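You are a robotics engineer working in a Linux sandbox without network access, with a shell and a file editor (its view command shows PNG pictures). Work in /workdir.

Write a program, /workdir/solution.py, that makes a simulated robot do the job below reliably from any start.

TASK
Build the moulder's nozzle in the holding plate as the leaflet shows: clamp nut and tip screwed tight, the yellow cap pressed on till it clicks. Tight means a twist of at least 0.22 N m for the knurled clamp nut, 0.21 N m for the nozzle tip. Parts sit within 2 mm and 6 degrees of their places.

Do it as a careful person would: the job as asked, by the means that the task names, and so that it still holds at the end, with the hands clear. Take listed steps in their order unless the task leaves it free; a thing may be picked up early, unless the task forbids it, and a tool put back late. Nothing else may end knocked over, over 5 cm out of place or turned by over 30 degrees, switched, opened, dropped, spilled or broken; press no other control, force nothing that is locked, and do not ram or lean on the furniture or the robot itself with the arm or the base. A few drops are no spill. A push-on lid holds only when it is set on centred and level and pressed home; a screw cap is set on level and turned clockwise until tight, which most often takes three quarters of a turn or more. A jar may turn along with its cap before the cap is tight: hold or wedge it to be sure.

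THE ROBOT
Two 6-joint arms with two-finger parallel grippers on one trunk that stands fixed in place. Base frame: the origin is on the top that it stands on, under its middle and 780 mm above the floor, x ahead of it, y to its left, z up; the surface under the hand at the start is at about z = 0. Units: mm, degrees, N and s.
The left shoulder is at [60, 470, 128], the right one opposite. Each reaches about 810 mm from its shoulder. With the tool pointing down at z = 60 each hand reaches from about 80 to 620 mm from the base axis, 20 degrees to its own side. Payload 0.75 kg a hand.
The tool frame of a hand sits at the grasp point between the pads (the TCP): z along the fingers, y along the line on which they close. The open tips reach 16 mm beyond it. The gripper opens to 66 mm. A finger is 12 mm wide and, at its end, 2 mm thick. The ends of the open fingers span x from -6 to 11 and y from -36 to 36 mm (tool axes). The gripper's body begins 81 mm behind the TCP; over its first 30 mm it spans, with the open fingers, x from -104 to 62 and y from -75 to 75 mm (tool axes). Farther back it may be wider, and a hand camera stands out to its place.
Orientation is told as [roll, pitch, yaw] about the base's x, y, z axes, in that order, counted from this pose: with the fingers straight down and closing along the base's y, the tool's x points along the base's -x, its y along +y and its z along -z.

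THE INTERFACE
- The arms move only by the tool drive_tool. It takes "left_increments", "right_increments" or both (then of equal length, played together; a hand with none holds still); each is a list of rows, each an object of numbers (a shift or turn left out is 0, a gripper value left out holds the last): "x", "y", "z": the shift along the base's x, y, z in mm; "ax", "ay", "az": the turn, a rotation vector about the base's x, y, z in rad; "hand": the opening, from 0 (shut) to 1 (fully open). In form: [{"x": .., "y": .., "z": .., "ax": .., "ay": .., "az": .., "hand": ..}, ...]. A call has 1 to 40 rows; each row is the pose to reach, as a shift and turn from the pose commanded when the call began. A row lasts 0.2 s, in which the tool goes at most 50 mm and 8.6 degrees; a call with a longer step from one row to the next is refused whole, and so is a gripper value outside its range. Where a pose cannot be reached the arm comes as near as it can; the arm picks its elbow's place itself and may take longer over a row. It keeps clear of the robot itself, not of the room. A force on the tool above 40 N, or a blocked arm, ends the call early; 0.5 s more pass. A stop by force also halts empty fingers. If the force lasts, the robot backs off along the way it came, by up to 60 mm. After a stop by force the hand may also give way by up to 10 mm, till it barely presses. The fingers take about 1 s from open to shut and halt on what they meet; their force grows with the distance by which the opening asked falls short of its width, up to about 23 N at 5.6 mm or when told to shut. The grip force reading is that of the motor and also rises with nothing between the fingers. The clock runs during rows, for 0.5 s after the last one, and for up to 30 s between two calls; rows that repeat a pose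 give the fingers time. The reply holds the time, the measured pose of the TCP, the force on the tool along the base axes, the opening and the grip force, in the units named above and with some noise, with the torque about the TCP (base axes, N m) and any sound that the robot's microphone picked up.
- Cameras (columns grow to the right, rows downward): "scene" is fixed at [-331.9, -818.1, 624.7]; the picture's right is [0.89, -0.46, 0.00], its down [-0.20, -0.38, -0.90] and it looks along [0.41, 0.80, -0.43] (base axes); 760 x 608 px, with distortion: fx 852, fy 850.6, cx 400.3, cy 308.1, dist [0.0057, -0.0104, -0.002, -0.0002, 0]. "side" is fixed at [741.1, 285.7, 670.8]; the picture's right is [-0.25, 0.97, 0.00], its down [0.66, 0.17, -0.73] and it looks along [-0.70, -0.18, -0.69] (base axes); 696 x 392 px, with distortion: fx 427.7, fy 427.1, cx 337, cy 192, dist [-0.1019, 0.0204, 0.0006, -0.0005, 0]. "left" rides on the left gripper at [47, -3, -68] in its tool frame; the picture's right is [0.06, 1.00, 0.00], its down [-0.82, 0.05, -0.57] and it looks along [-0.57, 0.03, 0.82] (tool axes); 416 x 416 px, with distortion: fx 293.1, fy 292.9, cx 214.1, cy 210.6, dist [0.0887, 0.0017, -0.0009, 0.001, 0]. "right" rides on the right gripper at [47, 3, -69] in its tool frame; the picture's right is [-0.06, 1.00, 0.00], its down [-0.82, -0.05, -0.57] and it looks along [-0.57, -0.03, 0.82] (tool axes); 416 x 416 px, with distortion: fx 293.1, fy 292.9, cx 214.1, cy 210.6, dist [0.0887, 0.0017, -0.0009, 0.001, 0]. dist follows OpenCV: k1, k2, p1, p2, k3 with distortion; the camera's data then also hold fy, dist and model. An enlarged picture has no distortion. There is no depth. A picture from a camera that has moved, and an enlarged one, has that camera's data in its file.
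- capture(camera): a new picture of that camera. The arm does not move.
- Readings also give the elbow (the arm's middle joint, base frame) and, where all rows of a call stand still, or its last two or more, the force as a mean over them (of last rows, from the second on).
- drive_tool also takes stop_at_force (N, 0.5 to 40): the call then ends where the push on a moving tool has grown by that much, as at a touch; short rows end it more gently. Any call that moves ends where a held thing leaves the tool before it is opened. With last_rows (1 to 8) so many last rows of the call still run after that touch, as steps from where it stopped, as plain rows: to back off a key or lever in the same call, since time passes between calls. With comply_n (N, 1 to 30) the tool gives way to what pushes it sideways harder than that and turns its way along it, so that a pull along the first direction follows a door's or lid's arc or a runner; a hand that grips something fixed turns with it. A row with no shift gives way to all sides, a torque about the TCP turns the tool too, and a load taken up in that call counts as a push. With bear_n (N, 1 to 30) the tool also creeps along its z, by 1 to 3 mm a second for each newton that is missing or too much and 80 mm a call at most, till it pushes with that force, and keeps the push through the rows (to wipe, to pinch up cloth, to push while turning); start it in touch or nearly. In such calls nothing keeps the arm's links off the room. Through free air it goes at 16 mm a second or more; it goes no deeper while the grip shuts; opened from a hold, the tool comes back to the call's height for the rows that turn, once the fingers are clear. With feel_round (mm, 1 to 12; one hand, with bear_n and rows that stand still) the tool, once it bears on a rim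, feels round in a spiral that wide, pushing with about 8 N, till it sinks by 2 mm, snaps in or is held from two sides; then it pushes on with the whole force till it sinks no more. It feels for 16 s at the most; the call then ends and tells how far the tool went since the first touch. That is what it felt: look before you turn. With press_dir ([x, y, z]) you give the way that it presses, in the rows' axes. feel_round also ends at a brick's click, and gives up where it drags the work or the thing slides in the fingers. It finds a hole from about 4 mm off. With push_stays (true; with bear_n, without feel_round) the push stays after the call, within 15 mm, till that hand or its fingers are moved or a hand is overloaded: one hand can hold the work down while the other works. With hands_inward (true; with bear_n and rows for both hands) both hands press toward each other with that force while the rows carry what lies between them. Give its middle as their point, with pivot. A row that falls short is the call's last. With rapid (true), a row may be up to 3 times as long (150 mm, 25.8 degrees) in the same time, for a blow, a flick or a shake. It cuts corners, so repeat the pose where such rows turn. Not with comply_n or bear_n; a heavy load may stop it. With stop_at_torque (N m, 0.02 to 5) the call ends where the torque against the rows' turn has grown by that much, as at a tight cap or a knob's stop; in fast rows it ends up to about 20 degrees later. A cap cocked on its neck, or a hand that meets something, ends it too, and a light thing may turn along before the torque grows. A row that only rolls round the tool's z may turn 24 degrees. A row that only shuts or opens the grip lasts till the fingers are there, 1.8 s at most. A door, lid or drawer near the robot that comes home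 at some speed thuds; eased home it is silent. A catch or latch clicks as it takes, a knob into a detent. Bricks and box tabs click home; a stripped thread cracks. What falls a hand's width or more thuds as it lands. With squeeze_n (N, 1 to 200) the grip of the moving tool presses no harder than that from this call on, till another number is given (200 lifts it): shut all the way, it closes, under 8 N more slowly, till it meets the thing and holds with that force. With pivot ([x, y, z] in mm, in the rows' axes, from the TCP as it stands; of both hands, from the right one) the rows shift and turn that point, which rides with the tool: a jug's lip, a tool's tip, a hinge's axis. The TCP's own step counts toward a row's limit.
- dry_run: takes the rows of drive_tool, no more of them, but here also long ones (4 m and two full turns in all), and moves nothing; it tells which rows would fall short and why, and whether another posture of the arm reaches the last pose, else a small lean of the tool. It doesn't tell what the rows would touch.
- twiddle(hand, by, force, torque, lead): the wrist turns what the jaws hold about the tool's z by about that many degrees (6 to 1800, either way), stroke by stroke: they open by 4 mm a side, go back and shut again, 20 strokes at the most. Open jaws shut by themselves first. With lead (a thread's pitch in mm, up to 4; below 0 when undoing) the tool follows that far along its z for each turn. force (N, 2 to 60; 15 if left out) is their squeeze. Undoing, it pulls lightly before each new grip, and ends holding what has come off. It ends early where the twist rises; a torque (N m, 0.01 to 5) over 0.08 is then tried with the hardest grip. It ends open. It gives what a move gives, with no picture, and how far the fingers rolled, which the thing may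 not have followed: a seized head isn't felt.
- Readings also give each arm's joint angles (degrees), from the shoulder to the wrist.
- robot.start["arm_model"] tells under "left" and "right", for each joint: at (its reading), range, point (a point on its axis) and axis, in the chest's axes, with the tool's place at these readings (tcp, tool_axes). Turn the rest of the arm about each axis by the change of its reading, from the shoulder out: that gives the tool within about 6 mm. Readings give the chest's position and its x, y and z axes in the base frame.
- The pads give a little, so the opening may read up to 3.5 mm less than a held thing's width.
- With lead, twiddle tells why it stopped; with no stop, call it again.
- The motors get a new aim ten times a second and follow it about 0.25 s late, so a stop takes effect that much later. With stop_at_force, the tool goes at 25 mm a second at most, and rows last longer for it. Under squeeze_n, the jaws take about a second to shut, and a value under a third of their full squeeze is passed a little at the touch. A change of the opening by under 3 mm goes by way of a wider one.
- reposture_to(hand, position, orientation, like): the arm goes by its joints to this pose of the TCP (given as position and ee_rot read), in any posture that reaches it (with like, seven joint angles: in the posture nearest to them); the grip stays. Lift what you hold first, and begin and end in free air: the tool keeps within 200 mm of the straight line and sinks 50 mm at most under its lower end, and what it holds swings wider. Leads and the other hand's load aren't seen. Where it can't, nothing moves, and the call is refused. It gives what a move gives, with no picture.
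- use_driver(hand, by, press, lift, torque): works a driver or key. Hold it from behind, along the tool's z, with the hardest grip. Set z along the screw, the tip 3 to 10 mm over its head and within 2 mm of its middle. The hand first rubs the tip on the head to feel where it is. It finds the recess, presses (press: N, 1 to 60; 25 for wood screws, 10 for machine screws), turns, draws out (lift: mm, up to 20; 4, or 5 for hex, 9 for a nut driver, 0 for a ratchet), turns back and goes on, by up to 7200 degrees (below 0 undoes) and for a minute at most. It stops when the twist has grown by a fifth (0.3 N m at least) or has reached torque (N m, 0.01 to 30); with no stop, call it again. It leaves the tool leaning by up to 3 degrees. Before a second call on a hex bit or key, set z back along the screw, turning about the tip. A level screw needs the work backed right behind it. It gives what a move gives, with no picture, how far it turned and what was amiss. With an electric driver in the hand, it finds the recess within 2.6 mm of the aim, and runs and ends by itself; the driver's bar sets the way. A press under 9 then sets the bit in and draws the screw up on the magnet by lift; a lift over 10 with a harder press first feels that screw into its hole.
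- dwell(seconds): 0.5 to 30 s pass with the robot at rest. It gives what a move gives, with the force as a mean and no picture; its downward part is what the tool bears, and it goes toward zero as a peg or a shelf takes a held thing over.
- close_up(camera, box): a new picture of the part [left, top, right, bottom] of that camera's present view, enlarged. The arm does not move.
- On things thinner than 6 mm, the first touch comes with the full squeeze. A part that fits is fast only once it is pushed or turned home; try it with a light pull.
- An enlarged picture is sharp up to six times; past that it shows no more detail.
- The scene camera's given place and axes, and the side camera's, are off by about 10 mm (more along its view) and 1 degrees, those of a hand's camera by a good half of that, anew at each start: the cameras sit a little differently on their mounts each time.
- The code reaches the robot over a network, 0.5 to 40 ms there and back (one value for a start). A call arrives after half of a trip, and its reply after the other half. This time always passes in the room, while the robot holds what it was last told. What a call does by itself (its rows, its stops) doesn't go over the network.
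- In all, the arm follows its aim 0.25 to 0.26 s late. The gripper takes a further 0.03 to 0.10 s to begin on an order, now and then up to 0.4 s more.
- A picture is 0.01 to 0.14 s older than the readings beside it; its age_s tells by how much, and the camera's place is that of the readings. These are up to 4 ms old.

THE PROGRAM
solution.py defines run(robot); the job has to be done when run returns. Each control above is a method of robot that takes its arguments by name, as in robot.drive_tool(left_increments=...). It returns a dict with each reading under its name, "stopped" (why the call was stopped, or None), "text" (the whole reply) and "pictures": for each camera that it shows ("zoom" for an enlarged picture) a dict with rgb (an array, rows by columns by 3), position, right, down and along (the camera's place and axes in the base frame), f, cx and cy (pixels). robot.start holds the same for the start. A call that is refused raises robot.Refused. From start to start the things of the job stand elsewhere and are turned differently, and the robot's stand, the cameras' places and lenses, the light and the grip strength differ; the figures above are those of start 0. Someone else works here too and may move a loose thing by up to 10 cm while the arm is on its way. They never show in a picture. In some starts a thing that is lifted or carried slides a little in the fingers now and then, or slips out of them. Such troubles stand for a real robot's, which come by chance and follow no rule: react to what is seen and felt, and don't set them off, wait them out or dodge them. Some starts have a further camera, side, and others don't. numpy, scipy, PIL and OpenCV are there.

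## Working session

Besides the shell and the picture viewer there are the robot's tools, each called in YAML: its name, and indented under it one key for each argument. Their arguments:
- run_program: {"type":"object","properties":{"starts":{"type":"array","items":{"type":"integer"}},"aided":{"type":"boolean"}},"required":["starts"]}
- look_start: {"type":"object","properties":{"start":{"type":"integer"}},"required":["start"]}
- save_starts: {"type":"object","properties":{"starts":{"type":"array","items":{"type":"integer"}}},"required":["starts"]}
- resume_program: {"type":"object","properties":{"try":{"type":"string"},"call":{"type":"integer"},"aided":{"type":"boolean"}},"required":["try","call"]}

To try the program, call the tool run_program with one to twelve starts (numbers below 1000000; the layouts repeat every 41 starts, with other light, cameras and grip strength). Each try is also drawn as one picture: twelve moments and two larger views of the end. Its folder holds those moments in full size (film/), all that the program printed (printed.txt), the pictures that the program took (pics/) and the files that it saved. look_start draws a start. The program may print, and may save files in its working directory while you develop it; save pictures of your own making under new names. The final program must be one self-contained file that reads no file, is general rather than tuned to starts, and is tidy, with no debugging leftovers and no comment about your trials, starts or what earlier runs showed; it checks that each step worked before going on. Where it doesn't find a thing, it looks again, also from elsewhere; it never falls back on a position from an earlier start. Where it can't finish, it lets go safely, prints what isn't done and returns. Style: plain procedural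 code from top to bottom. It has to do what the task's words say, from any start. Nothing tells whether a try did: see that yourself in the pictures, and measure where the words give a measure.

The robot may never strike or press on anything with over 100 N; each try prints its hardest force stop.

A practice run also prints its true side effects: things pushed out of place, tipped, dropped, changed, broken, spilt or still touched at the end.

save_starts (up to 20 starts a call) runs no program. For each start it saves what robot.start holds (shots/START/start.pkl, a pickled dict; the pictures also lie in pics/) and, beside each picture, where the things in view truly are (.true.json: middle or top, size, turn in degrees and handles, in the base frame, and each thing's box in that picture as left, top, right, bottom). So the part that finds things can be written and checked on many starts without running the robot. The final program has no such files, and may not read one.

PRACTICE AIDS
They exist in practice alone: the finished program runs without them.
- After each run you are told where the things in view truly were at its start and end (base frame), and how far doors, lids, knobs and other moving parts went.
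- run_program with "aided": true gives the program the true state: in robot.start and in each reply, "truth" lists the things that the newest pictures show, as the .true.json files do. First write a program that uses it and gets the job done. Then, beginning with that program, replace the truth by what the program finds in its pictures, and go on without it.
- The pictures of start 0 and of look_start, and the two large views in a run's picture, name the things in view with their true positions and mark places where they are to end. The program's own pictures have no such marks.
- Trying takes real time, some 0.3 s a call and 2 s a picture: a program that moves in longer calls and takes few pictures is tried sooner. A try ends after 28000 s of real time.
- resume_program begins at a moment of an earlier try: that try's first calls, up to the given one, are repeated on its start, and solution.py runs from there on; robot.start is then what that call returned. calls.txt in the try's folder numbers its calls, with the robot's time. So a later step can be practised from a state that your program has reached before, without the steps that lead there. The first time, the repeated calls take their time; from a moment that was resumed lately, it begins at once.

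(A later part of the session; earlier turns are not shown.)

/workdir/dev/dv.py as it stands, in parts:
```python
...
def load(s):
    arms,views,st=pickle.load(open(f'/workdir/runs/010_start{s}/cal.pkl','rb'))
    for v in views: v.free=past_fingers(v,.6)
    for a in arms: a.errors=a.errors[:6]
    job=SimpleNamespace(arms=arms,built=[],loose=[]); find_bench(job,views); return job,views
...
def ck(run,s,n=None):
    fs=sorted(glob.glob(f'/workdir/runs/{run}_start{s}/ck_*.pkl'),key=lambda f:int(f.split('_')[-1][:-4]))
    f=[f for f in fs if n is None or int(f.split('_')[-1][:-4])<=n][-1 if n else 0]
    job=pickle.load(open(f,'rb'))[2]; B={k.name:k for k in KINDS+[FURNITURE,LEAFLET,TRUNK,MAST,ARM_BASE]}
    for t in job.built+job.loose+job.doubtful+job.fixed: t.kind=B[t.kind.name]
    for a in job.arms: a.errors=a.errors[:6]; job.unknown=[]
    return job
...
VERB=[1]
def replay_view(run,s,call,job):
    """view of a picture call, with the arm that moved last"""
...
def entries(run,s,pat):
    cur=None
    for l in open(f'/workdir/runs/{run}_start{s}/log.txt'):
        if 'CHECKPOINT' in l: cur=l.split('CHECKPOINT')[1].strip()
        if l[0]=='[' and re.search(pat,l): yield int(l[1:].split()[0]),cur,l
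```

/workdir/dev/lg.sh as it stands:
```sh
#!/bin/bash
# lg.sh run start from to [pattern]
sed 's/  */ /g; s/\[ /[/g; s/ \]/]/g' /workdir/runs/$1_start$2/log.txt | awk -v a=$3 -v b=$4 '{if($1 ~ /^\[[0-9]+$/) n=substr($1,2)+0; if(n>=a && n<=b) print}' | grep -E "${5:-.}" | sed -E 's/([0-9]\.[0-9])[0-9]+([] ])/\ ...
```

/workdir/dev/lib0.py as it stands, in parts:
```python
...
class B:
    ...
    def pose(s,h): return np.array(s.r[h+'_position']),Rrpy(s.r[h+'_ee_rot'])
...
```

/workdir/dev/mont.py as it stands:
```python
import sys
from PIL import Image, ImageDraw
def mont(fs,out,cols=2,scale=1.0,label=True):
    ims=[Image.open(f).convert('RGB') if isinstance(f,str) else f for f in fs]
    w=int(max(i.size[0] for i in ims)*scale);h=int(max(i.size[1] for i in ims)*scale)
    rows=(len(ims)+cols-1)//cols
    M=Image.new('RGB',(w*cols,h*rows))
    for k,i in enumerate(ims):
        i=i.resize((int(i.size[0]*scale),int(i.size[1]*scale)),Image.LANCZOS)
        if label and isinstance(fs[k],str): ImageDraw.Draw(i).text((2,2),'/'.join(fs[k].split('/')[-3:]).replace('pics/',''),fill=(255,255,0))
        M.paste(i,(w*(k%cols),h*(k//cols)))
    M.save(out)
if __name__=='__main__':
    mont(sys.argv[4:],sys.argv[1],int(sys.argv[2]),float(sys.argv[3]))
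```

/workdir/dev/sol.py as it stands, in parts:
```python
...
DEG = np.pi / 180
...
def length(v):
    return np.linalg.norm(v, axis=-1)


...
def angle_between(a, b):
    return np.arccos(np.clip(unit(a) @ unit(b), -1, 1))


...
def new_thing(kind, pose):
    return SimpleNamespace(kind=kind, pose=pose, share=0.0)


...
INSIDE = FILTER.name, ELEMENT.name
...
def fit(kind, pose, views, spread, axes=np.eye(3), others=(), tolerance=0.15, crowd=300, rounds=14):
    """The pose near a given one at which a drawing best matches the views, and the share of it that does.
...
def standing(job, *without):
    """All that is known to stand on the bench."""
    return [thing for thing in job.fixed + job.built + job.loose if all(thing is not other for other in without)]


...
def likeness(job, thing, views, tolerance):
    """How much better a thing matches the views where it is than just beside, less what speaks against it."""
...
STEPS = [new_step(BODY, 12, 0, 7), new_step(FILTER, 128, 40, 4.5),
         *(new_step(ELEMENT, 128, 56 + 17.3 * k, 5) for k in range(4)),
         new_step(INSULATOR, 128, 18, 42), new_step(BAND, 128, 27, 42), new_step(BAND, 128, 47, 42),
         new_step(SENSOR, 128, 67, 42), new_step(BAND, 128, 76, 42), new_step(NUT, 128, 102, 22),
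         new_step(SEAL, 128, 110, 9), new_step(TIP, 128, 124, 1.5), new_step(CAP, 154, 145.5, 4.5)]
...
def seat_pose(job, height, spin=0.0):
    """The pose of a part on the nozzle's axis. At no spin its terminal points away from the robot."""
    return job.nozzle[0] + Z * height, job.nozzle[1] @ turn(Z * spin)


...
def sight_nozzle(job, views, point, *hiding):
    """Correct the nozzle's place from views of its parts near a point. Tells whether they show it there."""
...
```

run_program:
  starts: [54,57,58,60,62,70,74,75,78,84,86,88]
  aided: true

```text
start 54: the program ran to its end; ended at 1414 s after 655 calls; force stops 0; side effects: none; picture: runs/030_start54/film.png
truly, at the start (base frame, mm): holding plate middle [231.0, -3.0, 16.0], turned 5.0 degrees; nozzle body middle [295.0, -231.0, 72.0], turned -13.0 degrees; melt filter middle [188.0, -164.0, 16.0], turned -21.0 degrees; mixing element middle [409.0, -182.0, 8.0], turned -90.0 degrees; mixing element middle [65.0, -80.0, 9.0], turned -144.0 degrees; mixing element middle [238.0, -219.0, 17.0], turned 90.0 degrees; mixing element middle [141.0, -294.0, 9.0], turned 144.0 degrees; insulating ring middle [352.0, 60.0, 5.0], turned -27.0 degrees; heater band middle [216.0, 303.0, 14.0], turned 16.0 degrees; heater band middle [346.0, 263.0, 18.0], turned 165.0 degrees; sensor ring middle [290.0, 139.0, 13.0], turned 180.0 degrees; heater band middle [223.0, 152.0, 18.0], turned -124.0 degrees; copper sealing ring middle [349.0, -35.0, 4.0], turned 60.0 degrees; knurled clamp nut middle [360.0, 145.0, 14.0], turned -90.0 degrees; nozzle tip middle [270.0, -113.0, 26.0], turned 107.0 degrees; tip cap middle [175.0, -221.0, 16.0], turned -82.0 degrees
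truly, at the end (base frame, mm): holding plate middle [183.0, 17.0, 16.0], turned 10.0 degrees; nozzle body middle [183.0, 17.0, 84.0], turned -113.0 degrees; melt filter middle [183.0, 17.0, 68.0], turned 24.0 degrees; mixing element middle [183.0, 17.0, 137.0], turned 109.0 degrees; mixing element middle [183.0, 17.0, 102.0], turned -152.0 degrees; mixing element middle [183.0, 17.0, 120.0], turned -110.0 degrees; mixing element middle [183.0, 17.0, 85.0], turned -150.0 degrees; insulating ring middle [183.0, 17.0, 42.0], turned -45.0 degrees; heater band middle [183.0, 12.0, 106.0], turned -172.0 degrees; heater band middle [183.0, 12.0, 57.0], turned -172.0 degrees; sensor ring middle [184.0, 11.0, 91.0], turned -171.0 degrees; heater band middle [184.0, 12.0, 77.0], turned -171.0 degrees; copper sealing ring middle [182.0, 17.0, 134.0], turned 67.0 degrees; knurled clamp nut middle [183.0, 17.0, 122.0], turned -38.0 degrees; nozzle tip middle [183.0, 17.0, 156.0], turned 37.0 degrees; tip cap middle [183.0, 17.0, 172.0], turned -47.0 degrees
mixing element: it slipped out of the fingers
mixing element: it slipped out of the fingers
The nozzle is built.

start 57: the program ran to its end; ended at 1283 s after 621 calls; force stops 0; side effects: none; picture: runs/030_start57/film.png
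truly, at the start (base frame, mm): holding plate middle [282.0, 10.0, 16.0], turned -90.0 degrees; nozzle body middle [131.0, -56.0, 64.0], turned -13.0 degrees; melt filter middle [364.0, 105.0, 16.0], turned 109.0 degrees; mixing element middle [365.0, -50.0, 9.0], turned -47.0 degrees; mixing element middle [57.0, -244.0, 9.0], turned -49.0 degrees; mixing element middle [268.0, -165.0, 17.0], turned -156.0 degrees; mixing element middle [360.0, -238.0, 17.0], turned -13.0 degrees; insulating ring middle [221.0, 162.0, 13.0], turned -105.0 degrees; heater band middle [216.0, 243.0, 18.0], turned 0.0 degrees; heater band middle [296.0, 229.0, 18.0], turned 102.0 degrees; sensor ring middle [290.0, 139.0, 13.0], turned 180.0 degrees; heater band middle [360.0, 243.0, 18.0], turned 0.0 degrees; copper sealing ring middle [120.0, 126.0, 4.0], turned -162.0 degrees; knurled clamp nut middle [237.0, 329.0, 6.0], turned -14.0 degrees; nozzle tip middle [404.0, -190.0, 23.0], turned -44.0 degrees; tip cap middle [158.0, -215.0, 9.0], turned -87.0 degrees
truly, at the end (base frame, mm): holding plate middle [282.0, 10.0, 16.0], turned -90.0 degrees; nozzle body middle [282.0, 10.0, 84.0], turned 147.0 degrees; melt filter middle [282.0, 9.0, 68.0], turned 138.0 degrees; mixing element middle [282.0, 10.0, 120.0], turned 8.0 degrees; mixing element middle [282.0, 10.0, 137.0], turned -28.0 degrees; mixing element middle [282.0, 10.0, 85.0], turned -140.0 degrees; mixing element middle [282.0, 10.0, 102.0], turned -65.0 degrees; insulating ring middle [282.0, 9.0, 42.0], turned -118.0 degrees; heater band middle [287.0, 10.0, 106.0], turned -91.0 degrees; heater band middle [287.0, 9.0, 57.0], turned -91.0 degrees; sensor ring middle [288.0, 9.0, 91.0], turned -91.0 degrees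; heater band middle [287.0, 9.0, 77.0], turned -91.0 degrees; copper sealing ring middle [282.0, 10.0, 134.0], turned -17.0 degrees; knurled clamp nut middle [282.0, 10.0, 122.0], turned -93.0 degrees; nozzle tip middle [282.0, 10.0, 156.0], turned 100.0 degrees; tip cap middle [282.0, 10.0, 172.0], turned -168.0 degrees
nozzle body: it slipped out of the fingers
heater band: it slipped out of the fingers
The nozzle is built.

start 58: the program ran to its end; ended at 1056 s after 531 calls; force stops 0; side effects: none; picture: runs/030_start58/film.png
truly, at the start (base frame, mm): holding plate middle [285.0, 100.0, 16.0], turned -90.0 degrees; nozzle body middle [435.0, -190.0, 33.0], turned -153.0 degrees; melt filter middle [145.0, 170.0, 8.0], turned -46.0 degrees; mixing element middle [180.0, -75.0, 17.0], turned 112.0 degrees; mixing element middle [313.0, -143.0, 17.0], turned -4.0 degrees; mixing element middle [325.0, -8.0, 17.0], turned 168.0 degrees; insulating ring middle [227.0, 222.0, 13.0], turned -2.0 degrees; heater band middle [214.0, 302.0, 18.0], turned 93.0 degrees; heater band middle [288.0, 343.0, 18.0], turned 0.0 degrees; sensor ring middle [290.0, 239.0, 13.0], turned -180.0 degrees; heater band middle [360.0, 343.0, 18.0], turned 0.0 degrees; copper sealing ring middle [72.0, -65.0, 4.0], turned 145.0 degrees; knurled clamp nut middle [348.0, 229.0, 14.0], turned -4.0 degrees; nozzle tip middle [288.0, -59.0, 26.0], turned 36.0 degrees; tip cap middle [44.0, 211.0, 8.0], turned -178.0 degrees; air hose middle [439.0, -383.0, 82.0]
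truly, at the end (base frame, mm): holding plate middle [285.0, 100.0, 16.0], turned -90.0 degrees; nozzle body middle [285.0, 100.0, 84.0], turned 27.0 degrees; melt filter middle [285.0, 100.0, 68.0], turned 92.0 degrees; mixing element middle [285.0, 100.0, 137.0], turned -90.0 degrees; mixing element middle [285.0, 100.0, 85.0], turned 3.0 degrees; mixing element middle [285.0, 100.0, 102.0], turned 93.0 degrees; insulating ring middle [285.0, 100.0, 42.0], turned 41.0 degrees; heater band middle [290.0, 100.0, 77.0], turned -91.0 degrees; heater band middle [290.0, 100.0, 57.0], turned -92.0 degrees; sensor ring middle [291.0, 101.0, 91.0], turned -92.0 degrees; heater band middle [290.0, 100.0, 106.0], turned -92.0 degrees; copper sealing ring middle [285.0, 100.0, 134.0], turned 116.0 degrees; knurled clamp nut middle [285.0, 100.0, 122.0], turned 102.0 degrees; nozzle tip middle [285.0, 100.0, 156.0], turned 74.0 degrees; tip cap middle [285.0, 100.0, 172.0], turned 116.0 degrees; good bin middle [360.0, 460.0, 30.0], turned -88.0 degrees
truly, parts that move: first near bristle tips slides from 0 (shut) to 28 (open) mm: -0 at the start, -0 to -0 on the way, -0 at the end; second near bristle tips slides from 0 (shut) to 28 (open) mm: -0 at the start, -0 to -0 on the way, -0 at the end; first left bristle tips slides from 0 (shut) to 28 (open) mm: -0 at the start, -0 to -0 on the way, -0 at the end
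mixing element: it slipped out of the fingers
heater band: it slipped out of the fingers
heater band: its terminal is in a finger's way
The nozzle is built.

start 60: the program ran to its end; ended at 1117 s after 540 calls; force stops 2, the hardest at 47 N; side effects: none; picture: runs/030_start60/film.png
truly, at the start (base frame, mm): holding plate middle [277.0, -6.0, 16.0], turned -88.0 degrees; nozzle body middle [99.0, -116.0, 64.0], turned 106.0 degrees; melt filter middle [225.0, 194.0, 16.0], turned -74.0 degrees; mixing element middle [81.0, 82.0, 9.0], turned 90.0 degrees; mixing element middle [409.0, -221.0, 8.0], turned 90.0 degrees; mixing element middle [158.0, 7.0, 9.0], turned -72.0 degrees; mixing element middle [175.0, -39.0, 9.0], turned -55.0 degrees; insulating ring middle [220.0, 145.0, 13.0], turned -90.0 degrees; heater band middle [216.0, 243.0, 18.0], turned 0.0 degrees; heater band middle [288.0, 243.0, 18.0], turned 0.0 degrees; sensor ring middle [290.0, 139.0, 13.0], turned 180.0 degrees; heater band middle [360.0, 243.0, 18.0], turned 0.0 degrees; copper sealing ring middle [161.0, -268.0, 8.0], turned -130.0 degrees; knurled clamp nut middle [360.0, 145.0, 14.0], turned -90.0 degrees; nozzle tip middle [157.0, -182.0, 22.0], turned 168.0 degrees; tip cap middle [254.0, -181.0, 16.0], turned 163.0 degrees
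truly, at the end (base frame, mm): holding plate middle [277.0, -6.0, 16.0], turned -88.0 degrees; nozzle body middle [277.0, -6.0, 84.0], turned -31.0 degrees; melt filter middle [277.0, -6.0, 68.0], turned 124.0 degrees; mixing element middle [193.0, 30.0, 8.0], turned 149.0 degrees; mixing element middle [277.0, -6.0, 120.0], turned -105.0 degrees; mixing element middle [277.0, -6.0, 85.0], turned 161.0 degrees; mixing element middle [277.0, -6.0, 102.0], turned 166.0 degrees; insulating ring middle [276.0, -7.0, 42.0], turned -57.0 degrees; heater band middle [282.0, -5.0, 106.0], turned -89.0 degrees; heater band middle [281.0, -6.0, 57.0], turned -88.0 degrees; sensor ring middle [283.0, -6.0, 91.0], turned -89.0 degrees; heater band middle [281.0, -6.0, 77.0], turned -90.0 degrees; copper sealing ring middle [276.0, -7.0, 134.0], turned 116.0 degrees; knurled clamp nut middle [277.0, -6.0, 122.0], turned 153.0 degrees; nozzle tip middle [277.0, -6.0, 156.0], turned -162.0 degrees; tip cap middle [277.0, -6.0, 172.0], turned 168.0 degrees
mixing element: it slipped out of the fingers
mixing element: it slipped out of the fingers
mixing element: the fingers didn't get hold of it
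The nozzle is built.

start 62: the program ran to its end; ended at 1221 s after 612 calls; force stops 2, the hardest at 40 N; side effects: none; picture: runs/030_start62/film.png
truly, at the start (base frame, mm): holding plate middle [285.0, 100.0, 16.0], turned -90.0 degrees; nozzle body middle [235.0, -91.0, 72.0], turned -119.0 degrees; melt filter middle [203.0, 34.0, 8.0], turned 62.0 degrees; mixing element middle [247.0, 21.0, 8.0], turned -2.0 degrees; mixing element middle [69.0, 38.0, 9.0], turned 4.0 degrees; mixing element middle [153.0, -272.0, 9.0], turned -163.0 degrees; mixing element middle [87.0, 262.0, 9.0], turned -27.0 degrees; insulating ring middle [217.0, 267.0, 13.0], turned 58.0 degrees; heater band middle [234.0, 366.0, 18.0], turned 2.0 degrees; heater band middle [288.0, 343.0, 18.0], turned 0.0 degrees; sensor ring middle [285.0, 278.0, 13.0], turned 21.0 degrees; heater band middle [360.0, 343.0, 18.0], turned 0.0 degrees; copper sealing ring middle [162.0, -98.0, 9.0], turned -25.0 degrees; knurled clamp nut middle [360.0, 245.0, 14.0], turned -90.0 degrees; nozzle tip middle [66.0, 162.0, 18.0], turned -148.0 degrees; tip cap middle [69.0, -170.0, 8.0], turned -165.0 degrees
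truly, at the end (base frame, mm): holding plate middle [285.0, 100.0, 16.0], turned -90.0 degrees; nozzle body middle [285.0, 100.0, 84.0], turned 27.0 degrees; melt filter middle [285.0, 100.0, 68.0], turned -157.0 degrees; mixing element middle [285.0, 100.0, 137.0], turned 60.0 degrees; mixing element middle [285.0, 100.0, 85.0], turned -120.0 degrees; mixing element middle [285.0, 100.0, 120.0], turned 74.0 degrees; mixing element middle [285.0, 100.0, 102.0], turned -79.0 degrees; insulating ring middle [285.0, 100.0, 42.0], turned 64.0 degrees; heater band middle [290.0, 100.0, 57.0], turned -88.0 degrees; heater band middle [290.0, 99.0, 77.0], turned -92.0 degrees; sensor ring middle [291.0, 100.0, 91.0], turned -89.0 degrees; heater band middle [289.0, 100.0, 106.0], turned -92.0 degrees; copper sealing ring middle [285.0, 101.0, 134.0], turned -92.0 degrees; knurled clamp nut middle [285.0, 100.0, 122.0], turned 16.0 degrees; nozzle tip middle [285.0, 100.0, 156.0], turned -102.0 degrees; tip cap middle [285.0, 100.0, 172.0], turned -136.0 degrees
nozzle body: it has turned too far in the fingers
insulating ring: it slipped out of the fingers
sensor ring: it slipped out of the fingers
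The nozzle is built.

start 70: the program ran to its end; ended at 1425 s after 625 calls; force stops 0; side effects: none; picture: runs/030_start70/film.png
truly, at the start (base frame, mm): holding plate middle [285.0, 0.0, 16.0], turned -90.0 degrees; nozzle body middle [136.0, -201.0, 64.0], turned 143.0 degrees; melt filter middle [205.0, -147.0, 16.0], turned -50.0 degrees; mixing element middle [54.0, -130.0, 9.0], turned 113.0 degrees; mixing element middle [404.0, -153.0, 8.0], turned -89.0 degrees; mixing element middle [235.0, -114.0, 17.0], turned -8.0 degrees; mixing element middle [232.0, -231.0, 17.0], turned 35.0 degrees; insulating ring middle [225.0, 107.0, 13.0], turned 10.0 degrees; heater band middle [215.0, 340.0, 10.0], turned 16.0 degrees; heater band middle [288.0, 243.0, 18.0], turned 0.0 degrees; sensor ring middle [290.0, 139.0, 13.0], turned -180.0 degrees; heater band middle [360.0, 243.0, 18.0], turned 0.0 degrees; copper sealing ring middle [334.0, -106.0, 12.0], turned -53.0 degrees; knurled clamp nut middle [360.0, 145.0, 14.0], turned -90.0 degrees; nozzle tip middle [132.0, 13.0, 18.0], turned -34.0 degrees; tip cap middle [282.0, -157.0, 16.0], turned 7.0 degrees
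truly, at the end (base frame, mm): holding plate middle [310.0, 16.0, 16.0], turned -88.0 degrees; nozzle body middle [310.0, 16.0, 84.0], turned 32.0 degrees; melt filter middle [310.0, 16.0, 68.0], turned -67.0 degrees; mixing element middle [310.0, 16.0, 85.0], turned -24.0 degrees; mixing element middle [310.0, 15.0, 137.0], turned 110.0 degrees; mixing element middle [310.0, 16.0, 102.0], turned 134.0 degrees; mixing element middle [310.0, 15.0, 120.0], turned 145.0 degrees; insulating ring middle [310.0, 15.0, 43.0], turned 24.0 degrees; heater band middle [315.0, 16.0, 57.0], turned -85.0 degrees; heater band middle [355.0, 193.0, 29.0], turned 106.0 degrees; sensor ring middle [316.0, 15.0, 92.0], turned 93.0 degrees; heater band middle [315.0, 17.0, 77.0], turned -85.0 degrees; copper sealing ring middle [325.0, -112.0, 12.0], turned -53.0 degrees; knurled clamp nut middle [360.0, 145.0, 14.0], turned -90.0 degrees; nozzle tip middle [132.0, 13.0, 18.0], turned -34.0 degrees; tip cap middle [273.0, -163.0, 16.0], turned 7.0 degrees
mixing element: the fingers didn't get hold of it
mixing element: it slipped out of the fingers
mixing element: it isn't where it was seen
heater band: it slipped out of the fingers
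sensor ring: it slipped out of the fingers
heater band: no hand can get at it
heater band: no hand can get at it
heater band: no hand can get at it
heater band: no hand can get at it
heater band: no hand can get at it
heater band: no hand can get at it
heater band: no hand can get at it
heater band: no hand can get at it
heater band: no hand can get at it
heater band: no hand can get at it
heater band: no hand can get at it
heater band: no hand can get at it
heater band: no hand can get at it
heater band: no hand can get at it
Stopped: the heater band can't be put in its place. Not done: heater band, knurled clamp nut, copper sealing ring, nozzle tip, tip cap

start 74: the program ran to its end; ended at 1289 s after 640 calls; force stops 0; side effects: none; picture: runs/030_start74/film.png
truly, at the start (base frame, mm): holding plate middle [259.0, 18.0, 16.0], turned 174.0 degrees; nozzle body middle [78.0, -218.0, 15.0], turned -77.0 degrees; melt filter middle [56.0, -91.0, 8.0], turned 119.0 degrees; mixing element middle [101.0, -148.0, 9.0], turned -64.0 degrees; mixing element middle [269.0, -222.0, 17.0], turned -70.0 degrees; mixing element middle [294.0, -69.0, 9.0], turned -80.0 degrees; mixing element middle [103.0, -20.0, 9.0], turned -97.0 degrees; insulating ring middle [220.0, 145.0, 13.0], turned -90.0 degrees; heater band middle [271.0, 227.0, 18.0], turned 43.0 degrees; heater band middle [217.0, 350.0, 10.0], turned -5.0 degrees; sensor ring middle [290.0, 139.0, 13.0], turned 180.0 degrees; heater band middle [360.0, 243.0, 18.0], turned 0.0 degrees; copper sealing ring middle [240.0, -89.0, 10.0], turned 151.0 degrees; knurled clamp nut middle [360.0, 145.0, 14.0], turned -90.0 degrees; nozzle tip middle [341.0, -121.0, 26.0], turned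 163.0 degrees; tip cap middle [184.0, -152.0, 16.0], turned -109.0 degrees
truly, at the end (base frame, mm): holding plate middle [259.0, 18.0, 16.0], turned 174.0 degrees; nozzle body middle [259.0, 18.0, 84.0], turned 171.0 degrees; mixing element middle [76.0, -16.0, 8.0], turned 119.0 degrees; mixing element middle [259.0, 18.0, 102.0], turned -59.0 degrees; mixing element middle [259.0, 18.0, 120.0], turned -58.0 degrees; mixing element middle [259.0, 18.0, 85.0], turned -151.0 degrees; insulating ring middle [259.0, 18.0, 42.0], turned -120.0 degrees; heater band middle [260.0, 23.0, 57.0], turned -7.0 degrees; heater band middle [260.0, 23.0, 77.0], turned -9.0 degrees; sensor ring middle [260.0, 23.0, 91.0], turned -7.0 degrees; heater band middle [260.0, 22.0, 106.0], turned -8.0 degrees; copper sealing ring middle [259.0, 18.0, 134.0], turned 98.0 degrees; knurled clamp nut middle [259.0, 18.0, 122.0], turned -28.0 degrees; nozzle tip middle [259.0, 18.0, 156.0], turned 78.0 degrees; tip cap middle [259.0, 18.0, 172.0], turned -146.0 degrees; reject bin middle [360.0, 490.0, 30.0], turned -90.0 degrees
mixing element: it slipped out of the fingers
nozzle tip: it slipped out of the fingers
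The nozzle is built.

start 75: the program ran to its end; ended at 423 s after 143 calls; force stops 0; side effects: none; picture: runs/030_start75/film.png
truly, at the start (base frame, mm): holding plate middle [275.0, 5.0, 16.0], turned -93.0 degrees; nozzle body middle [66.0, 127.0, 64.0], turned 40.0 degrees; melt filter middle [412.0, -213.0, 8.0], turned 95.0 degrees; mixing element middle [236.0, -96.0, 17.0], turned -106.0 degrees; mixing element middle [71.0, -107.0, 9.0], turned 149.0 degrees; mixing element middle [102.0, -298.0, 9.0], turned -58.0 degrees; mixing element middle [147.0, -332.0, 9.0], turned -115.0 degrees; insulating ring middle [220.0, 145.0, 13.0], turned -90.0 degrees; heater band middle [225.0, 207.0, 18.0], turned -2.0 degrees; heater band middle [288.0, 243.0, 18.0], turned 0.0 degrees; sensor ring middle [290.0, 139.0, 13.0], turned 180.0 degrees; heater band middle [352.0, 217.0, 18.0], turned -161.0 degrees; copper sealing ring middle [250.0, -268.0, 12.0], turned -179.0 degrees; knurled clamp nut middle [360.0, 145.0, 14.0], turned -90.0 degrees; nozzle tip middle [138.0, -4.0, 18.0], turned -82.0 degrees; tip cap middle [292.0, -152.0, 16.0], turned 50.0 degrees
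truly, at the end (base frame, mm): holding plate middle [275.0, 5.0, 16.0], turned -93.0 degrees; nozzle body middle [275.0, 6.0, 84.0], turned 87.0 degrees; melt filter middle [471.0, -237.0, 8.0], turned 20.0 degrees; mixing element middle [236.0, -96.0, 17.0], turned -106.0 degrees; mixing element middle [71.0, -107.0, 9.0], turned 149.0 degrees; mixing element middle [102.0, -298.0, 9.0], turned -58.0 degrees; mixing element middle [147.0, -332.0, 9.0], turned -115.0 degrees; insulating ring middle [220.0, 145.0, 13.0], turned -90.0 degrees; heater band middle [225.0, 207.0, 18.0], turned -2.0 degrees; heater band middle [288.0, 243.0, 18.0], turned 0.0 degrees; sensor ring middle [290.0, 139.0, 13.0], turned 180.0 degrees; heater band middle [352.0, 217.0, 18.0], turned -161.0 degrees; copper sealing ring middle [250.0, -268.0, 12.0], turned -179.0 degrees; knurled clamp nut middle [360.0, 145.0, 14.0], turned -90.0 degrees; nozzle tip middle [138.0, -4.0, 18.0], turned -82.0 degrees; tip cap middle [292.0, -152.0, 16.0], turned 50.0 degrees
melt filter: it isn't where it was seen
melt filter: no hand can get at it
melt filter: no hand can get at it
melt filter: no hand can get at it
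melt filter: no hand can get at it
melt filter: no hand can get at it
melt filter: no hand can get at it
melt filter: no hand can get at it
melt filter: no hand can get at it
melt filter: no hand can get at it
melt filter: no hand can get at it
melt filter: no hand can get at it
melt filter: no hand can get at it
melt filter: no hand can get at it
Stopped: the melt filter can't be put in its place. Not done: melt filter, mixing element, mixing element, mixing element, mixing element, insulating ring, heater band, heater band, sensor ring, heater band, knurled clamp nut, copper sealing ring, nozzle tip, tip cap

start 78: the program ran to its end; ended at 1344 s after 645 calls; force stops 0; side effects: none; picture: runs/030_start78/film.png
truly, at the start (base frame, mm): holding plate middle [285.0, 0.0, 16.0], turned -90.0 degrees; nozzle body middle [367.0, -227.0, 72.0], turned 85.0 degrees; melt filter middle [329.0, -272.0, 16.0], turned -63.0 degrees; mixing element middle [230.0, 97.0, 17.0], turned 67.0 degrees; mixing element middle [367.0, -54.0, 9.0], turned 145.0 degrees; mixing element middle [186.0, -118.0, 17.0], turned -152.0 degrees; mixing element middle [194.0, 24.0, 9.0], turned 150.0 degrees; insulating ring middle [220.0, 145.0, 13.0], turned -90.0 degrees; heater band middle [264.0, 216.0, 18.0], turned -93.0 degrees; heater band middle [231.0, 347.0, 10.0], turned -118.0 degrees; sensor ring middle [290.0, 139.0, 13.0], turned 180.0 degrees; heater band middle [360.0, 243.0, 18.0], turned 0.0 degrees; copper sealing ring middle [60.0, -305.0, 4.0], turned -21.0 degrees; knurled clamp nut middle [360.0, 145.0, 14.0], turned -90.0 degrees; nozzle tip middle [160.0, -175.0, 23.0], turned -85.0 degrees; tip cap middle [120.0, -133.0, 8.0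], turned -16.0 degrees
truly, at the end (base frame, mm): holding plate middle [285.0, 0.0, 16.0], turned -90.0 degrees; nozzle body middle [285.0, 0.0, 84.0], turned -33.0 degrees; melt filter middle [285.0, 0.0, 68.0], turned -75.0 degrees; mixing element middle [285.0, 0.0, 102.0], turned 109.0 degrees; mixing element middle [285.0, 0.0, 137.0], turned 16.0 degrees; mixing element middle [285.0, 0.0, 120.0], turned 169.0 degrees; mixing element middle [285.0, 0.0, 85.0], turned -89.0 degrees; insulating ring middle [285.0, 0.0, 42.0], turned 6.0 degrees; heater band middle [290.0, 0.0, 57.0], turned -92.0 degrees; heater band middle [290.0, 1.0, 77.0], turned -90.0 degrees; sensor ring middle [291.0, 0.0, 91.0], turned -92.0 degrees; heater band middle [290.0, 1.0, 106.0], turned -92.0 degrees; copper sealing ring middle [285.0, 0.0, 134.0], turned -57.0 degrees; knurled clamp nut middle [285.0, 0.0, 122.0], turned 3.0 degrees; nozzle tip middle [285.0, 0.0, 156.0], turned 137.0 degrees; tip cap middle [285.0, 0.0, 172.0], turned -75.0 degrees
insulating ring: it slipped out of the fingers
heater band: the nozzle isn't where it was
heater band: it slipped out of the fingers
The nozzle is built.

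start 84: the program ran to its end; ended at 1307 s after 633 calls; force stops 2, the hardest at 45 N; side effects: none; picture: runs/030_start84/film.png
truly, at the start (base frame, mm): holding plate middle [249.0, 1.0, 16.0], turned -28.0 degrees; nozzle body middle [280.0, -153.0, 72.0], turned -108.0 degrees; melt filter middle [121.0, 142.0, 8.0], turned 40.0 degrees; mixing element middle [298.0, -221.0, 17.0], turned -107.0 degrees; mixing element middle [357.0, -136.0, 17.0], turned -117.0 degrees; mixing element middle [152.0, -251.0, 8.0], turned 93.0 degrees; mixing element middle [386.0, -198.0, 17.0], turned -55.0 degrees; insulating ring middle [220.0, 145.0, 13.0], turned -90.0 degrees; heater band middle [229.0, 350.0, 10.0], turned 174.0 degrees; heater band middle [288.0, 243.0, 18.0], turned 0.0 degrees; sensor ring middle [290.0, 139.0, 13.0], turned 180.0 degrees; heater band middle [218.0, 230.0, 18.0], turned 154.0 degrees; copper sealing ring middle [74.0, 109.0, 4.0], turned 47.0 degrees; knurled clamp nut middle [360.0, 145.0, 14.0], turned -90.0 degrees; nozzle tip middle [80.0, -112.0, 18.0], turned 103.0 degrees; tip cap middle [366.0, -60.0, 8.0], turned 42.0 degrees
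truly, at the end (base frame, mm): holding plate middle [249.0, 1.0, 16.0], turned -28.0 degrees; nozzle body middle [249.0, 1.0, 84.0], turned -151.0 degrees; melt filter middle [249.0, 1.0, 68.0], turned 51.0 degrees; mixing element middle [249.0, 1.0, 85.0], turned -87.0 degrees; mixing element middle [249.0, 1.0, 120.0], turned 158.0 degrees; mixing element middle [249.0, 1.0, 137.0], turned 163.0 degrees; mixing element middle [249.0, 1.0, 102.0], turned -35.0 degrees; insulating ring middle [249.0, 1.0, 42.0], turned -72.0 degrees; heater band middle [252.0, 5.0, 57.0], turned -31.0 degrees; heater band middle [251.0, 5.0, 106.0], turned -30.0 degrees; sensor ring middle [252.0, 6.0, 91.0], turned 150.0 degrees; heater band middle [252.0, 5.0, 77.0], turned -30.0 degrees; copper sealing ring middle [250.0, 1.0, 134.0], turned 152.0 degrees; knurled clamp nut middle [249.0, 1.0, 122.0], turned -84.0 degrees; nozzle tip middle [249.0, 1.0, 156.0], turned 80.0 degrees; tip cap middle [249.0, 1.0, 172.0], turned 66.0 degrees
mixing element: the fingers didn't get hold of it
mixing element: the fingers didn't get hold of it
sensor ring: it slipped out of the fingers
heater band: it isn't where it was seen
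heater band: it slipped out of the fingers
The nozzle is built.

start 86: the program ran to its end; ended at 1267 s after 642 calls; force stops 0; side effects: none; picture: runs/030_start86/film.png
truly, at the start (base frame, mm): holding plate middle [285.0, 0.0, 16.0], turned -90.0 degrees; nozzle body middle [181.0, -27.0, 64.0], turned -178.0 degrees; melt filter middle [275.0, -101.0, 16.0], turned 11.0 degrees; mixing element middle [139.0, 35.0, 9.0], turned 164.0 degrees; mixing element middle [182.0, -149.0, 17.0], turned -134.0 degrees; mixing element middle [149.0, -203.0, 8.0], turned -89.0 degrees; mixing element middle [344.0, -99.0, 17.0], turned 173.0 degrees; insulating ring middle [216.0, 176.0, 13.0], turned 47.0 degrees; heater band middle [219.0, 245.0, 18.0], turned 88.0 degrees; heater band middle [288.0, 243.0, 18.0], turned 0.0 degrees; sensor ring middle [243.0, 344.0, 5.0], turned -175.0 degrees; heater band middle [360.0, 243.0, 18.0], turned 0.0 degrees; copper sealing ring middle [398.0, -143.0, 10.0], turned -180.0 degrees; knurled clamp nut middle [360.0, 145.0, 14.0], turned -90.0 degrees; nozzle tip middle [320.0, -194.0, 26.0], turned -5.0 degrees; tip cap middle [117.0, -72.0, 8.0], turned 120.0 degrees
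truly, at the end (base frame, mm): holding plate middle [285.0, 0.0, 16.0], turned -90.0 degrees; nozzle body middle [285.0, 0.0, 84.0], turned 87.0 degrees; melt filter middle [285.0, 0.0, 68.0], turned -54.0 degrees; mixing element middle [285.0, 0.0, 85.0], turned 44.0 degrees; mixing element middle [285.0, 0.0, 120.0], turned -170.0 degrees; mixing element middle [285.0, 0.0, 137.0], turned -103.0 degrees; mixing element middle [285.0, 0.0, 102.0], turned -34.0 degrees; insulating ring middle [285.0, 0.0, 42.0], turned 156.0 degrees; heater band middle [290.0, 0.0, 57.0], turned -90.0 degrees; heater band middle [290.0, -1.0, 106.0], turned -91.0 degrees; sensor ring middle [291.0, -1.0, 91.0], turned -93.0 degrees; heater band middle [290.0, 0.0, 77.0], turned -94.0 degrees; copper sealing ring middle [286.0, 0.0, 134.0], turned 169.0 degrees; knurled clamp nut middle [285.0, 0.0, 122.0], turned 12.0 degrees; nozzle tip middle [285.0, 0.0, 156.0], turned 19.0 degrees; tip cap middle [285.0, 0.0, 172.0], turned 94.0 degrees
sensor ring: it slipped out of the fingers
nozzle tip: it slipped out of the fingers
The nozzle is built.

start 88: the program ran to its end; ended at 1040 s after 442 calls; force stops 0; side effects: none; picture: runs/030_start88/film.png
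truly, at the start (base frame, mm): holding plate middle [279.0, 102.0, 16.0], turned -89.0 degrees; nozzle body middle [126.0, 146.0, 64.0], turned -58.0 degrees; melt filter middle [186.0, 201.0, 16.0], turned 41.0 degrees; mixing element middle [128.0, 224.0, 9.0], turned -47.0 degrees; mixing element middle [415.0, -38.0, 8.0], turned 93.0 degrees; mixing element middle [405.0, -80.0, 8.0], turned 90.0 degrees; mixing element middle [340.0, -141.0, 17.0], turned 116.0 degrees; insulating ring middle [234.0, 283.0, 13.0], turned 93.0 degrees; heater band middle [216.0, 343.0, 18.0], turned 0.0 degrees; heater band middle [288.0, 343.0, 18.0], turned 0.0 degrees; sensor ring middle [285.0, 219.0, 13.0], turned -63.0 degrees; heater band middle [360.0, 343.0, 18.0], turned 0.0 degrees; copper sealing ring middle [178.0, -51.0, 12.0], turned 66.0 degrees; knurled clamp nut middle [360.0, 245.0, 14.0], turned -90.0 degrees; nozzle tip middle [161.0, -139.0, 23.0], turned 107.0 degrees; tip cap middle [65.0, 73.0, 8.0], turned -10.0 degrees
truly, at the end (base frame, mm): holding plate middle [279.0, 102.0, 16.0], turned -89.0 degrees; nozzle body middle [279.0, 102.0, 84.0], turned -29.0 degrees; melt filter middle [279.0, 101.0, 68.0], turned -108.0 degrees; mixing element middle [268.0, 164.0, 29.0], turned -94.0 degrees; mixing element middle [279.0, 102.0, 102.0], turned 106.0 degrees; mixing element middle [278.0, 102.0, 120.0], turned -16.0 degrees; mixing element middle [279.0, 102.0, 85.0], turned 80.0 degrees; insulating ring middle [234.0, 283.0, 13.0], turned 94.0 degrees; heater band middle [216.0, 343.0, 18.0], turned 0.0 degrees; heater band middle [288.0, 343.0, 18.0], turned 0.0 degrees; sensor ring middle [285.0, 219.0, 13.0], turned -63.0 degrees;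 heater band middle [360.0, 343.0, 18.0], turned 0.0 degrees; copper sealing ring middle [177.0, -54.0, 12.0], turned 66.0 degrees; knurled clamp nut middle [360.0, 245.0, 14.0], turned -90.0 degrees; nozzle tip middle [155.0, -140.0, 22.0], turned 116.0 degrees; tip cap middle [65.0, 73.0, 8.0], turned -10.0 degrees
melt filter: it isn't where it was seen
mixing element: it slipped out of the fingers
mixing element: the fingers didn't get hold of it
Stopped: the mixing element can't be found. Not done: mixing element, insulating ring, heater band, heater band, sensor ring, heater band, knurled clamp nut, copper sealing ring, nozzle tip, tip cap
```

```bash
cd /workdir; P="CHECK|WANT|grip [lr]|SETB|INJ|set down|depth|seat|caught|opening"; for s in 60 74 88; do echo == $s; dev/lg.sh 030 $s 90 460 "$P" 100 | awk '/CHECKPOINT mixing/{f=1} /CHECKPOINT insul/{f=0} f' | sed 's/mixing element//; s/ [0-9]*s\]/]/'; done
```

```text
== 60
[102] CHECKPOINT 
[102] WANT  [160.31 7.38 0.] 0.0 0.43
[102] grip left lean 9.0 -0.16 room 9.0 0.51 0.03
[111] INJECT drop [163.8 4.59 75.58]
[113] SETBACK it slipped out of the fingers
[126] WANT  [106.76 45.94 0.] 0.0 0.73
[126] grip left lean 9.0 -0.16 room 9.0 0.63 0.02
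[142] depth 7.34 0.0 
[148] seat 0.38 [-0.34 0.3 -0.1] 0.0
[149] CHECKPOINT 
[149] WANT  [177.35 -38.57 0.] 0.0 0.4
[149] grip left lean 9.0 -0.16 room 9.0 0.53 0.03
[165] depth 7.08 0.0 
[170] seat 0.42 [0.23 0.3 -0.6] -0.0
[171] CHECKPOINT 
[171] WANT  [82.68 83.1 0.] 0.0 0.38
[171] grip left lean 9.0 -0.16 room 9.0 0.54 0.04
[179] INJECT drop [270.21 13.73 236.]
[181] SETBACK it slipped out of the fingers
[184] seat 0.27 [-0.18 -0.1 0.8] -0.0
[185] CHECKPOINT 
[191] INJECT ends
[191] WANT  [418.81 -218.93 8.4] 88.3 0.51
[191] grip right lean 90.0 0.0 room 1.99 11.9 3.47
[196] opening 28.2
[198] SETBACK the fingers didn't get hold of it
[203] WANT  [401.47 -219.42 8.6] 90.3 0.53
[203] grip right lean 45.0 0.71 room 6.0 3.09 0.43
[222] depth 7.53 0.0 
[227] seat 0.35 [0.58 -0.2 1.3] -0.0
== 74
[101] CHECKPOINT 
[101] WANT  [99.7 -147.04 0.] 0.0 0.38
[101] grip right lean 9.0 -0.16 room 9.0 0.69 0.02
[113] INJECT drop [244.51 1.72 236.6]
[115] SETBACK it slipped out of the fingers
[118] seat 0.15 [-0.02 0.4 -0.4] -0.0
[120] seat 0.18 [-0.37 -0.0 0.1] -0.0
[122] seat 0.20 [-0.42 0.4 2.0] 0.0
[123] CHECKPOINT 
[127] WANT  [101.71 -19.14 0.] 0.0 0.7
[127] grip left lean 0.0 0.0 room 9.0 0.36 0.01
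[143] depth 8.57 0.0 
[149] seat 0.35 [0.07 1.0 -0.3] 0.0
[150] CHECKPOINT 
[155] WANT  [267.23 -219.17 8.] 0.0 0.73
[155] grip right lean 9.0 -0.16 room 9.0 0.61 0.02
[172] depth 8.85 0.0 
[177] seat 0.26 [-0.26 0.1 0.6] 0.0
[178] CHECKPOINT 
[182] WANT  [292.39 -67.43 0.] 0.0 0.72
[182] grip right lean 9.0 -0.16 room 9.0 0.43 0.02
[198] depth 8.32 0.0 
[203] seat 0.29 [0.59 0.2 0.2] -0.0
== 88
[102] CHECKPOINT 
[102] WANT  [347.02 -143.84 8.] 0.0 0.42
[102] grip right lean 27.0 -0.45 room 9.0 1.43 0.07
[119] depth 6.72 0.0 
[124] seat 0.36 [0.11 0.3 0.0] 0.0
[125] CHECKPOINT 
[125] WANT  [137.03 221.56 0.] 0.0 0.37
[125] grip left lean 0.0 0.0 room 9.0 0.17 0.04
[133] INJECT drop [278.67 156.22 232.8]
[135] SETBACK it slipped out of the fingers
[146] WANT  [414.65 -40.48 8.6] 90.3 0.7
[146] grip left lean 45.0 0.71 room 4.74 3.3 0.37
[159] depth 6.77 0.0 thud
[165] seat 0.40 [0.07 -0.3 0.2] 0.0
[166] CHECKPOINT 
[168] WANT  [404.48 -82.75 8.1] 90.7 0.63
[168] grip right lean 45.0 -0.71 room 8.54 2.3 0.3
[177] opening 33.9
[179] SETBACK the fingers didn't get hold of it
[184] WANT  [405.05 -81.75 7.6] 90.4 0.5
[184] grip right lean 54.0 -0.81 room 7.7 4.33 0.43
[199] depth 6.96 0.0 
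[205] seat 0.41 [-0.47 0.1 -0.] -0.0
[206] CHECKPOINT 
```

```bash
cd /workdir/dev; sed -n '/^def likeness/,/^def make_out/p' ../src/40*; cat > g6.py <<'E'
from dv import *
import os
VERB[0]=0
out=[]
runs=[tuple(os.path.basename(d).split('_start')) for d in sorted(glob.glob('/workdir/runs/028_start*')+glob.glob('/workdir/runs/030_start*'))]
for r,s in runs[int(sys.argv[1])::2]:
    if s in('60','74','75'): continue
    for c,cur,l in entries(r,s,r'\] seat'):
        if cur not in INSIDE: continue
        job=ck(r,s,c); v=replay_view(r,s,c,job); k=len(job.built)-1
        sight_nozzle(job,[v],seat_pose(job,128)[0]); job.built=job.built[:2]
        sc=[]
        for j in (k-1,k,k+1):
            if j<1 or j>5: sc.append(np.nan); continue
            st=STEPS[j]; p=max((fit(st.kind,seat_pose(job,st.seat),[v],(.5,.5,.7,.5,.5,0),others=standing(job),crowd=100,rounds=8) for _ in range(1)),key=lambda e:e[1])[0]
            sc.append(likeness(job,new_thing(st.kind,p),[v],.2))
        d=v.pose[0]-seat_pose(job,STEPS[k].seat+18)[0]
        out.append((k,round(angle_between(d,Z)/DEG,1),round(length(d)),*np.round(sc,2),int(s),c))
pickle.dump(out,open(f'/tmp/o{sys.argv[1]}.pkl','wb'))
E
(python3 g6.py 0 &) ; python3 g6.py 1; sleep 8; python3 - <<'E'
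import pickle,numpy as np
o=sorted(pickle.load(open('/tmp/o0.pkl','rb'))+pickle.load(open('/tmp/o1.pkl','rb')))
for k in range(1,6):
    print(k,' '.join(f"{a:.0f}:{p*100:.0f}/{t*100:.0f}/{n*100:.0f}".replace('nan','') for kk,a,d,p,t,n,s,c in o if kk==k), np.mean([x[2] for x in o if x[0]==k]))
E
R=../runs; python3 mont.py a.png 4 0.8 $R/030_start60/fits/0184_*.jpg $R/030_start74/fits/0203_*.jpg
```

```text
def likeness(job, thing, views, tolerance):
    """How much better a thing matches the views where it is than just beside, less what speaks against it."""
    others = standing(job, thing)
    places = thing.pose[0] + np.r_[[0 * Z], around(4, 0, evenly(12)), around(7, 0, evenly(12))]
    shares = edge_shares(thing.kind, places, np.array([thing.pose[1]] * len(places)), views, others, tolerance)
    points = to_world(thing.pose, thing.kind.edges[:, :3])
    sunk = ground(job, points).min() - points[:, 2].min()
    overlap = np.mean(gaps(others, to_world(thing.pose, thing.kind.core)) < -2)
    doubt = 0.03 * max(sunk - 3.5, 0) + 0.6 * max(overlap - 0.1, 0)
    return (shares[0] - shares[1:].mean()) * min(1.0, colour_share(thing, views, others) + 0.4) - doubt


def make_out(job, thing, views, tolerance):
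1 0:/53/23 0:/55/21 0:/50/23 0:/57/23 0:/56/20 0:/45/19 1:/59/24 1:/53/20 1:/51/23 1:/51/22 1:/53/22 1:/54/20 2:/55/23 2:/50/23 2:/54/21 2:/55/23 2:/56/21 2:/54/22 2:/53/19 3:/41/15 3:/47/23 195.28571428571428
2 0:27/36/30 0:27/38/32 0:35/36/28 1:22/41/33 1:26/33/25 1:24/36/28 1:25/37/29 1:20/39/32 1:27/37/29 1:23/36/31 1:18/36/35 1:21/47/47 2:22/33/26 2:20/37/34 2:21/38/30 2:22/39/38 2:25/31/25 3:14/30/33 3:16/36/26 3:25/40/40 3:14/40/31 179.28571428571428
3 0:36/40/36 0:21/36/26 0:28/44/35 0:31/45/41 1:28/45/37 1:27/45/33 1:23/40/32 1:33/46/39 2:25/37/27 2:31/45/39 2:25/39/25 2:26/42/39 2:25/37/32 2:23/36/26 2:26/43/30 2:27/39/34 2:22/38/32 2:23/39/28 3:27/45/42 4:23/40/36 4:22/37/27 161.0952380952381
4 0:29/41/35 0:36/50/50 1:27/42/36 1:29/46/41 1:29/43/35 1:32/51/43 1:30/43/32 1:24/43/35 1:29/51/47 1:31/52/44 1:27/42/43 2:27/44/34 2:27/47/47 2:24/40/36 2:32/48/48 2:23/45/41 2:28/44/43 2:25/42/39 2:26/45/47 2:26/46/45 3:25/47/44 140.1904761904762
5 0:47/43/ 1:48/47/ 1:46/55/ 1:47/49/ 1:45/52/ 1:44/38/ 1:45/49/ 1:43/48/ 1:41/46/ 2:39/54/ 2:37/44/ 2:36/58/ 2:42/53/ 2:48/62/ 2:37/58/ 2:39/46/ 2:43/53/ 4:47/54/ 4:30/64/ 7:40/44/ 129.0
```

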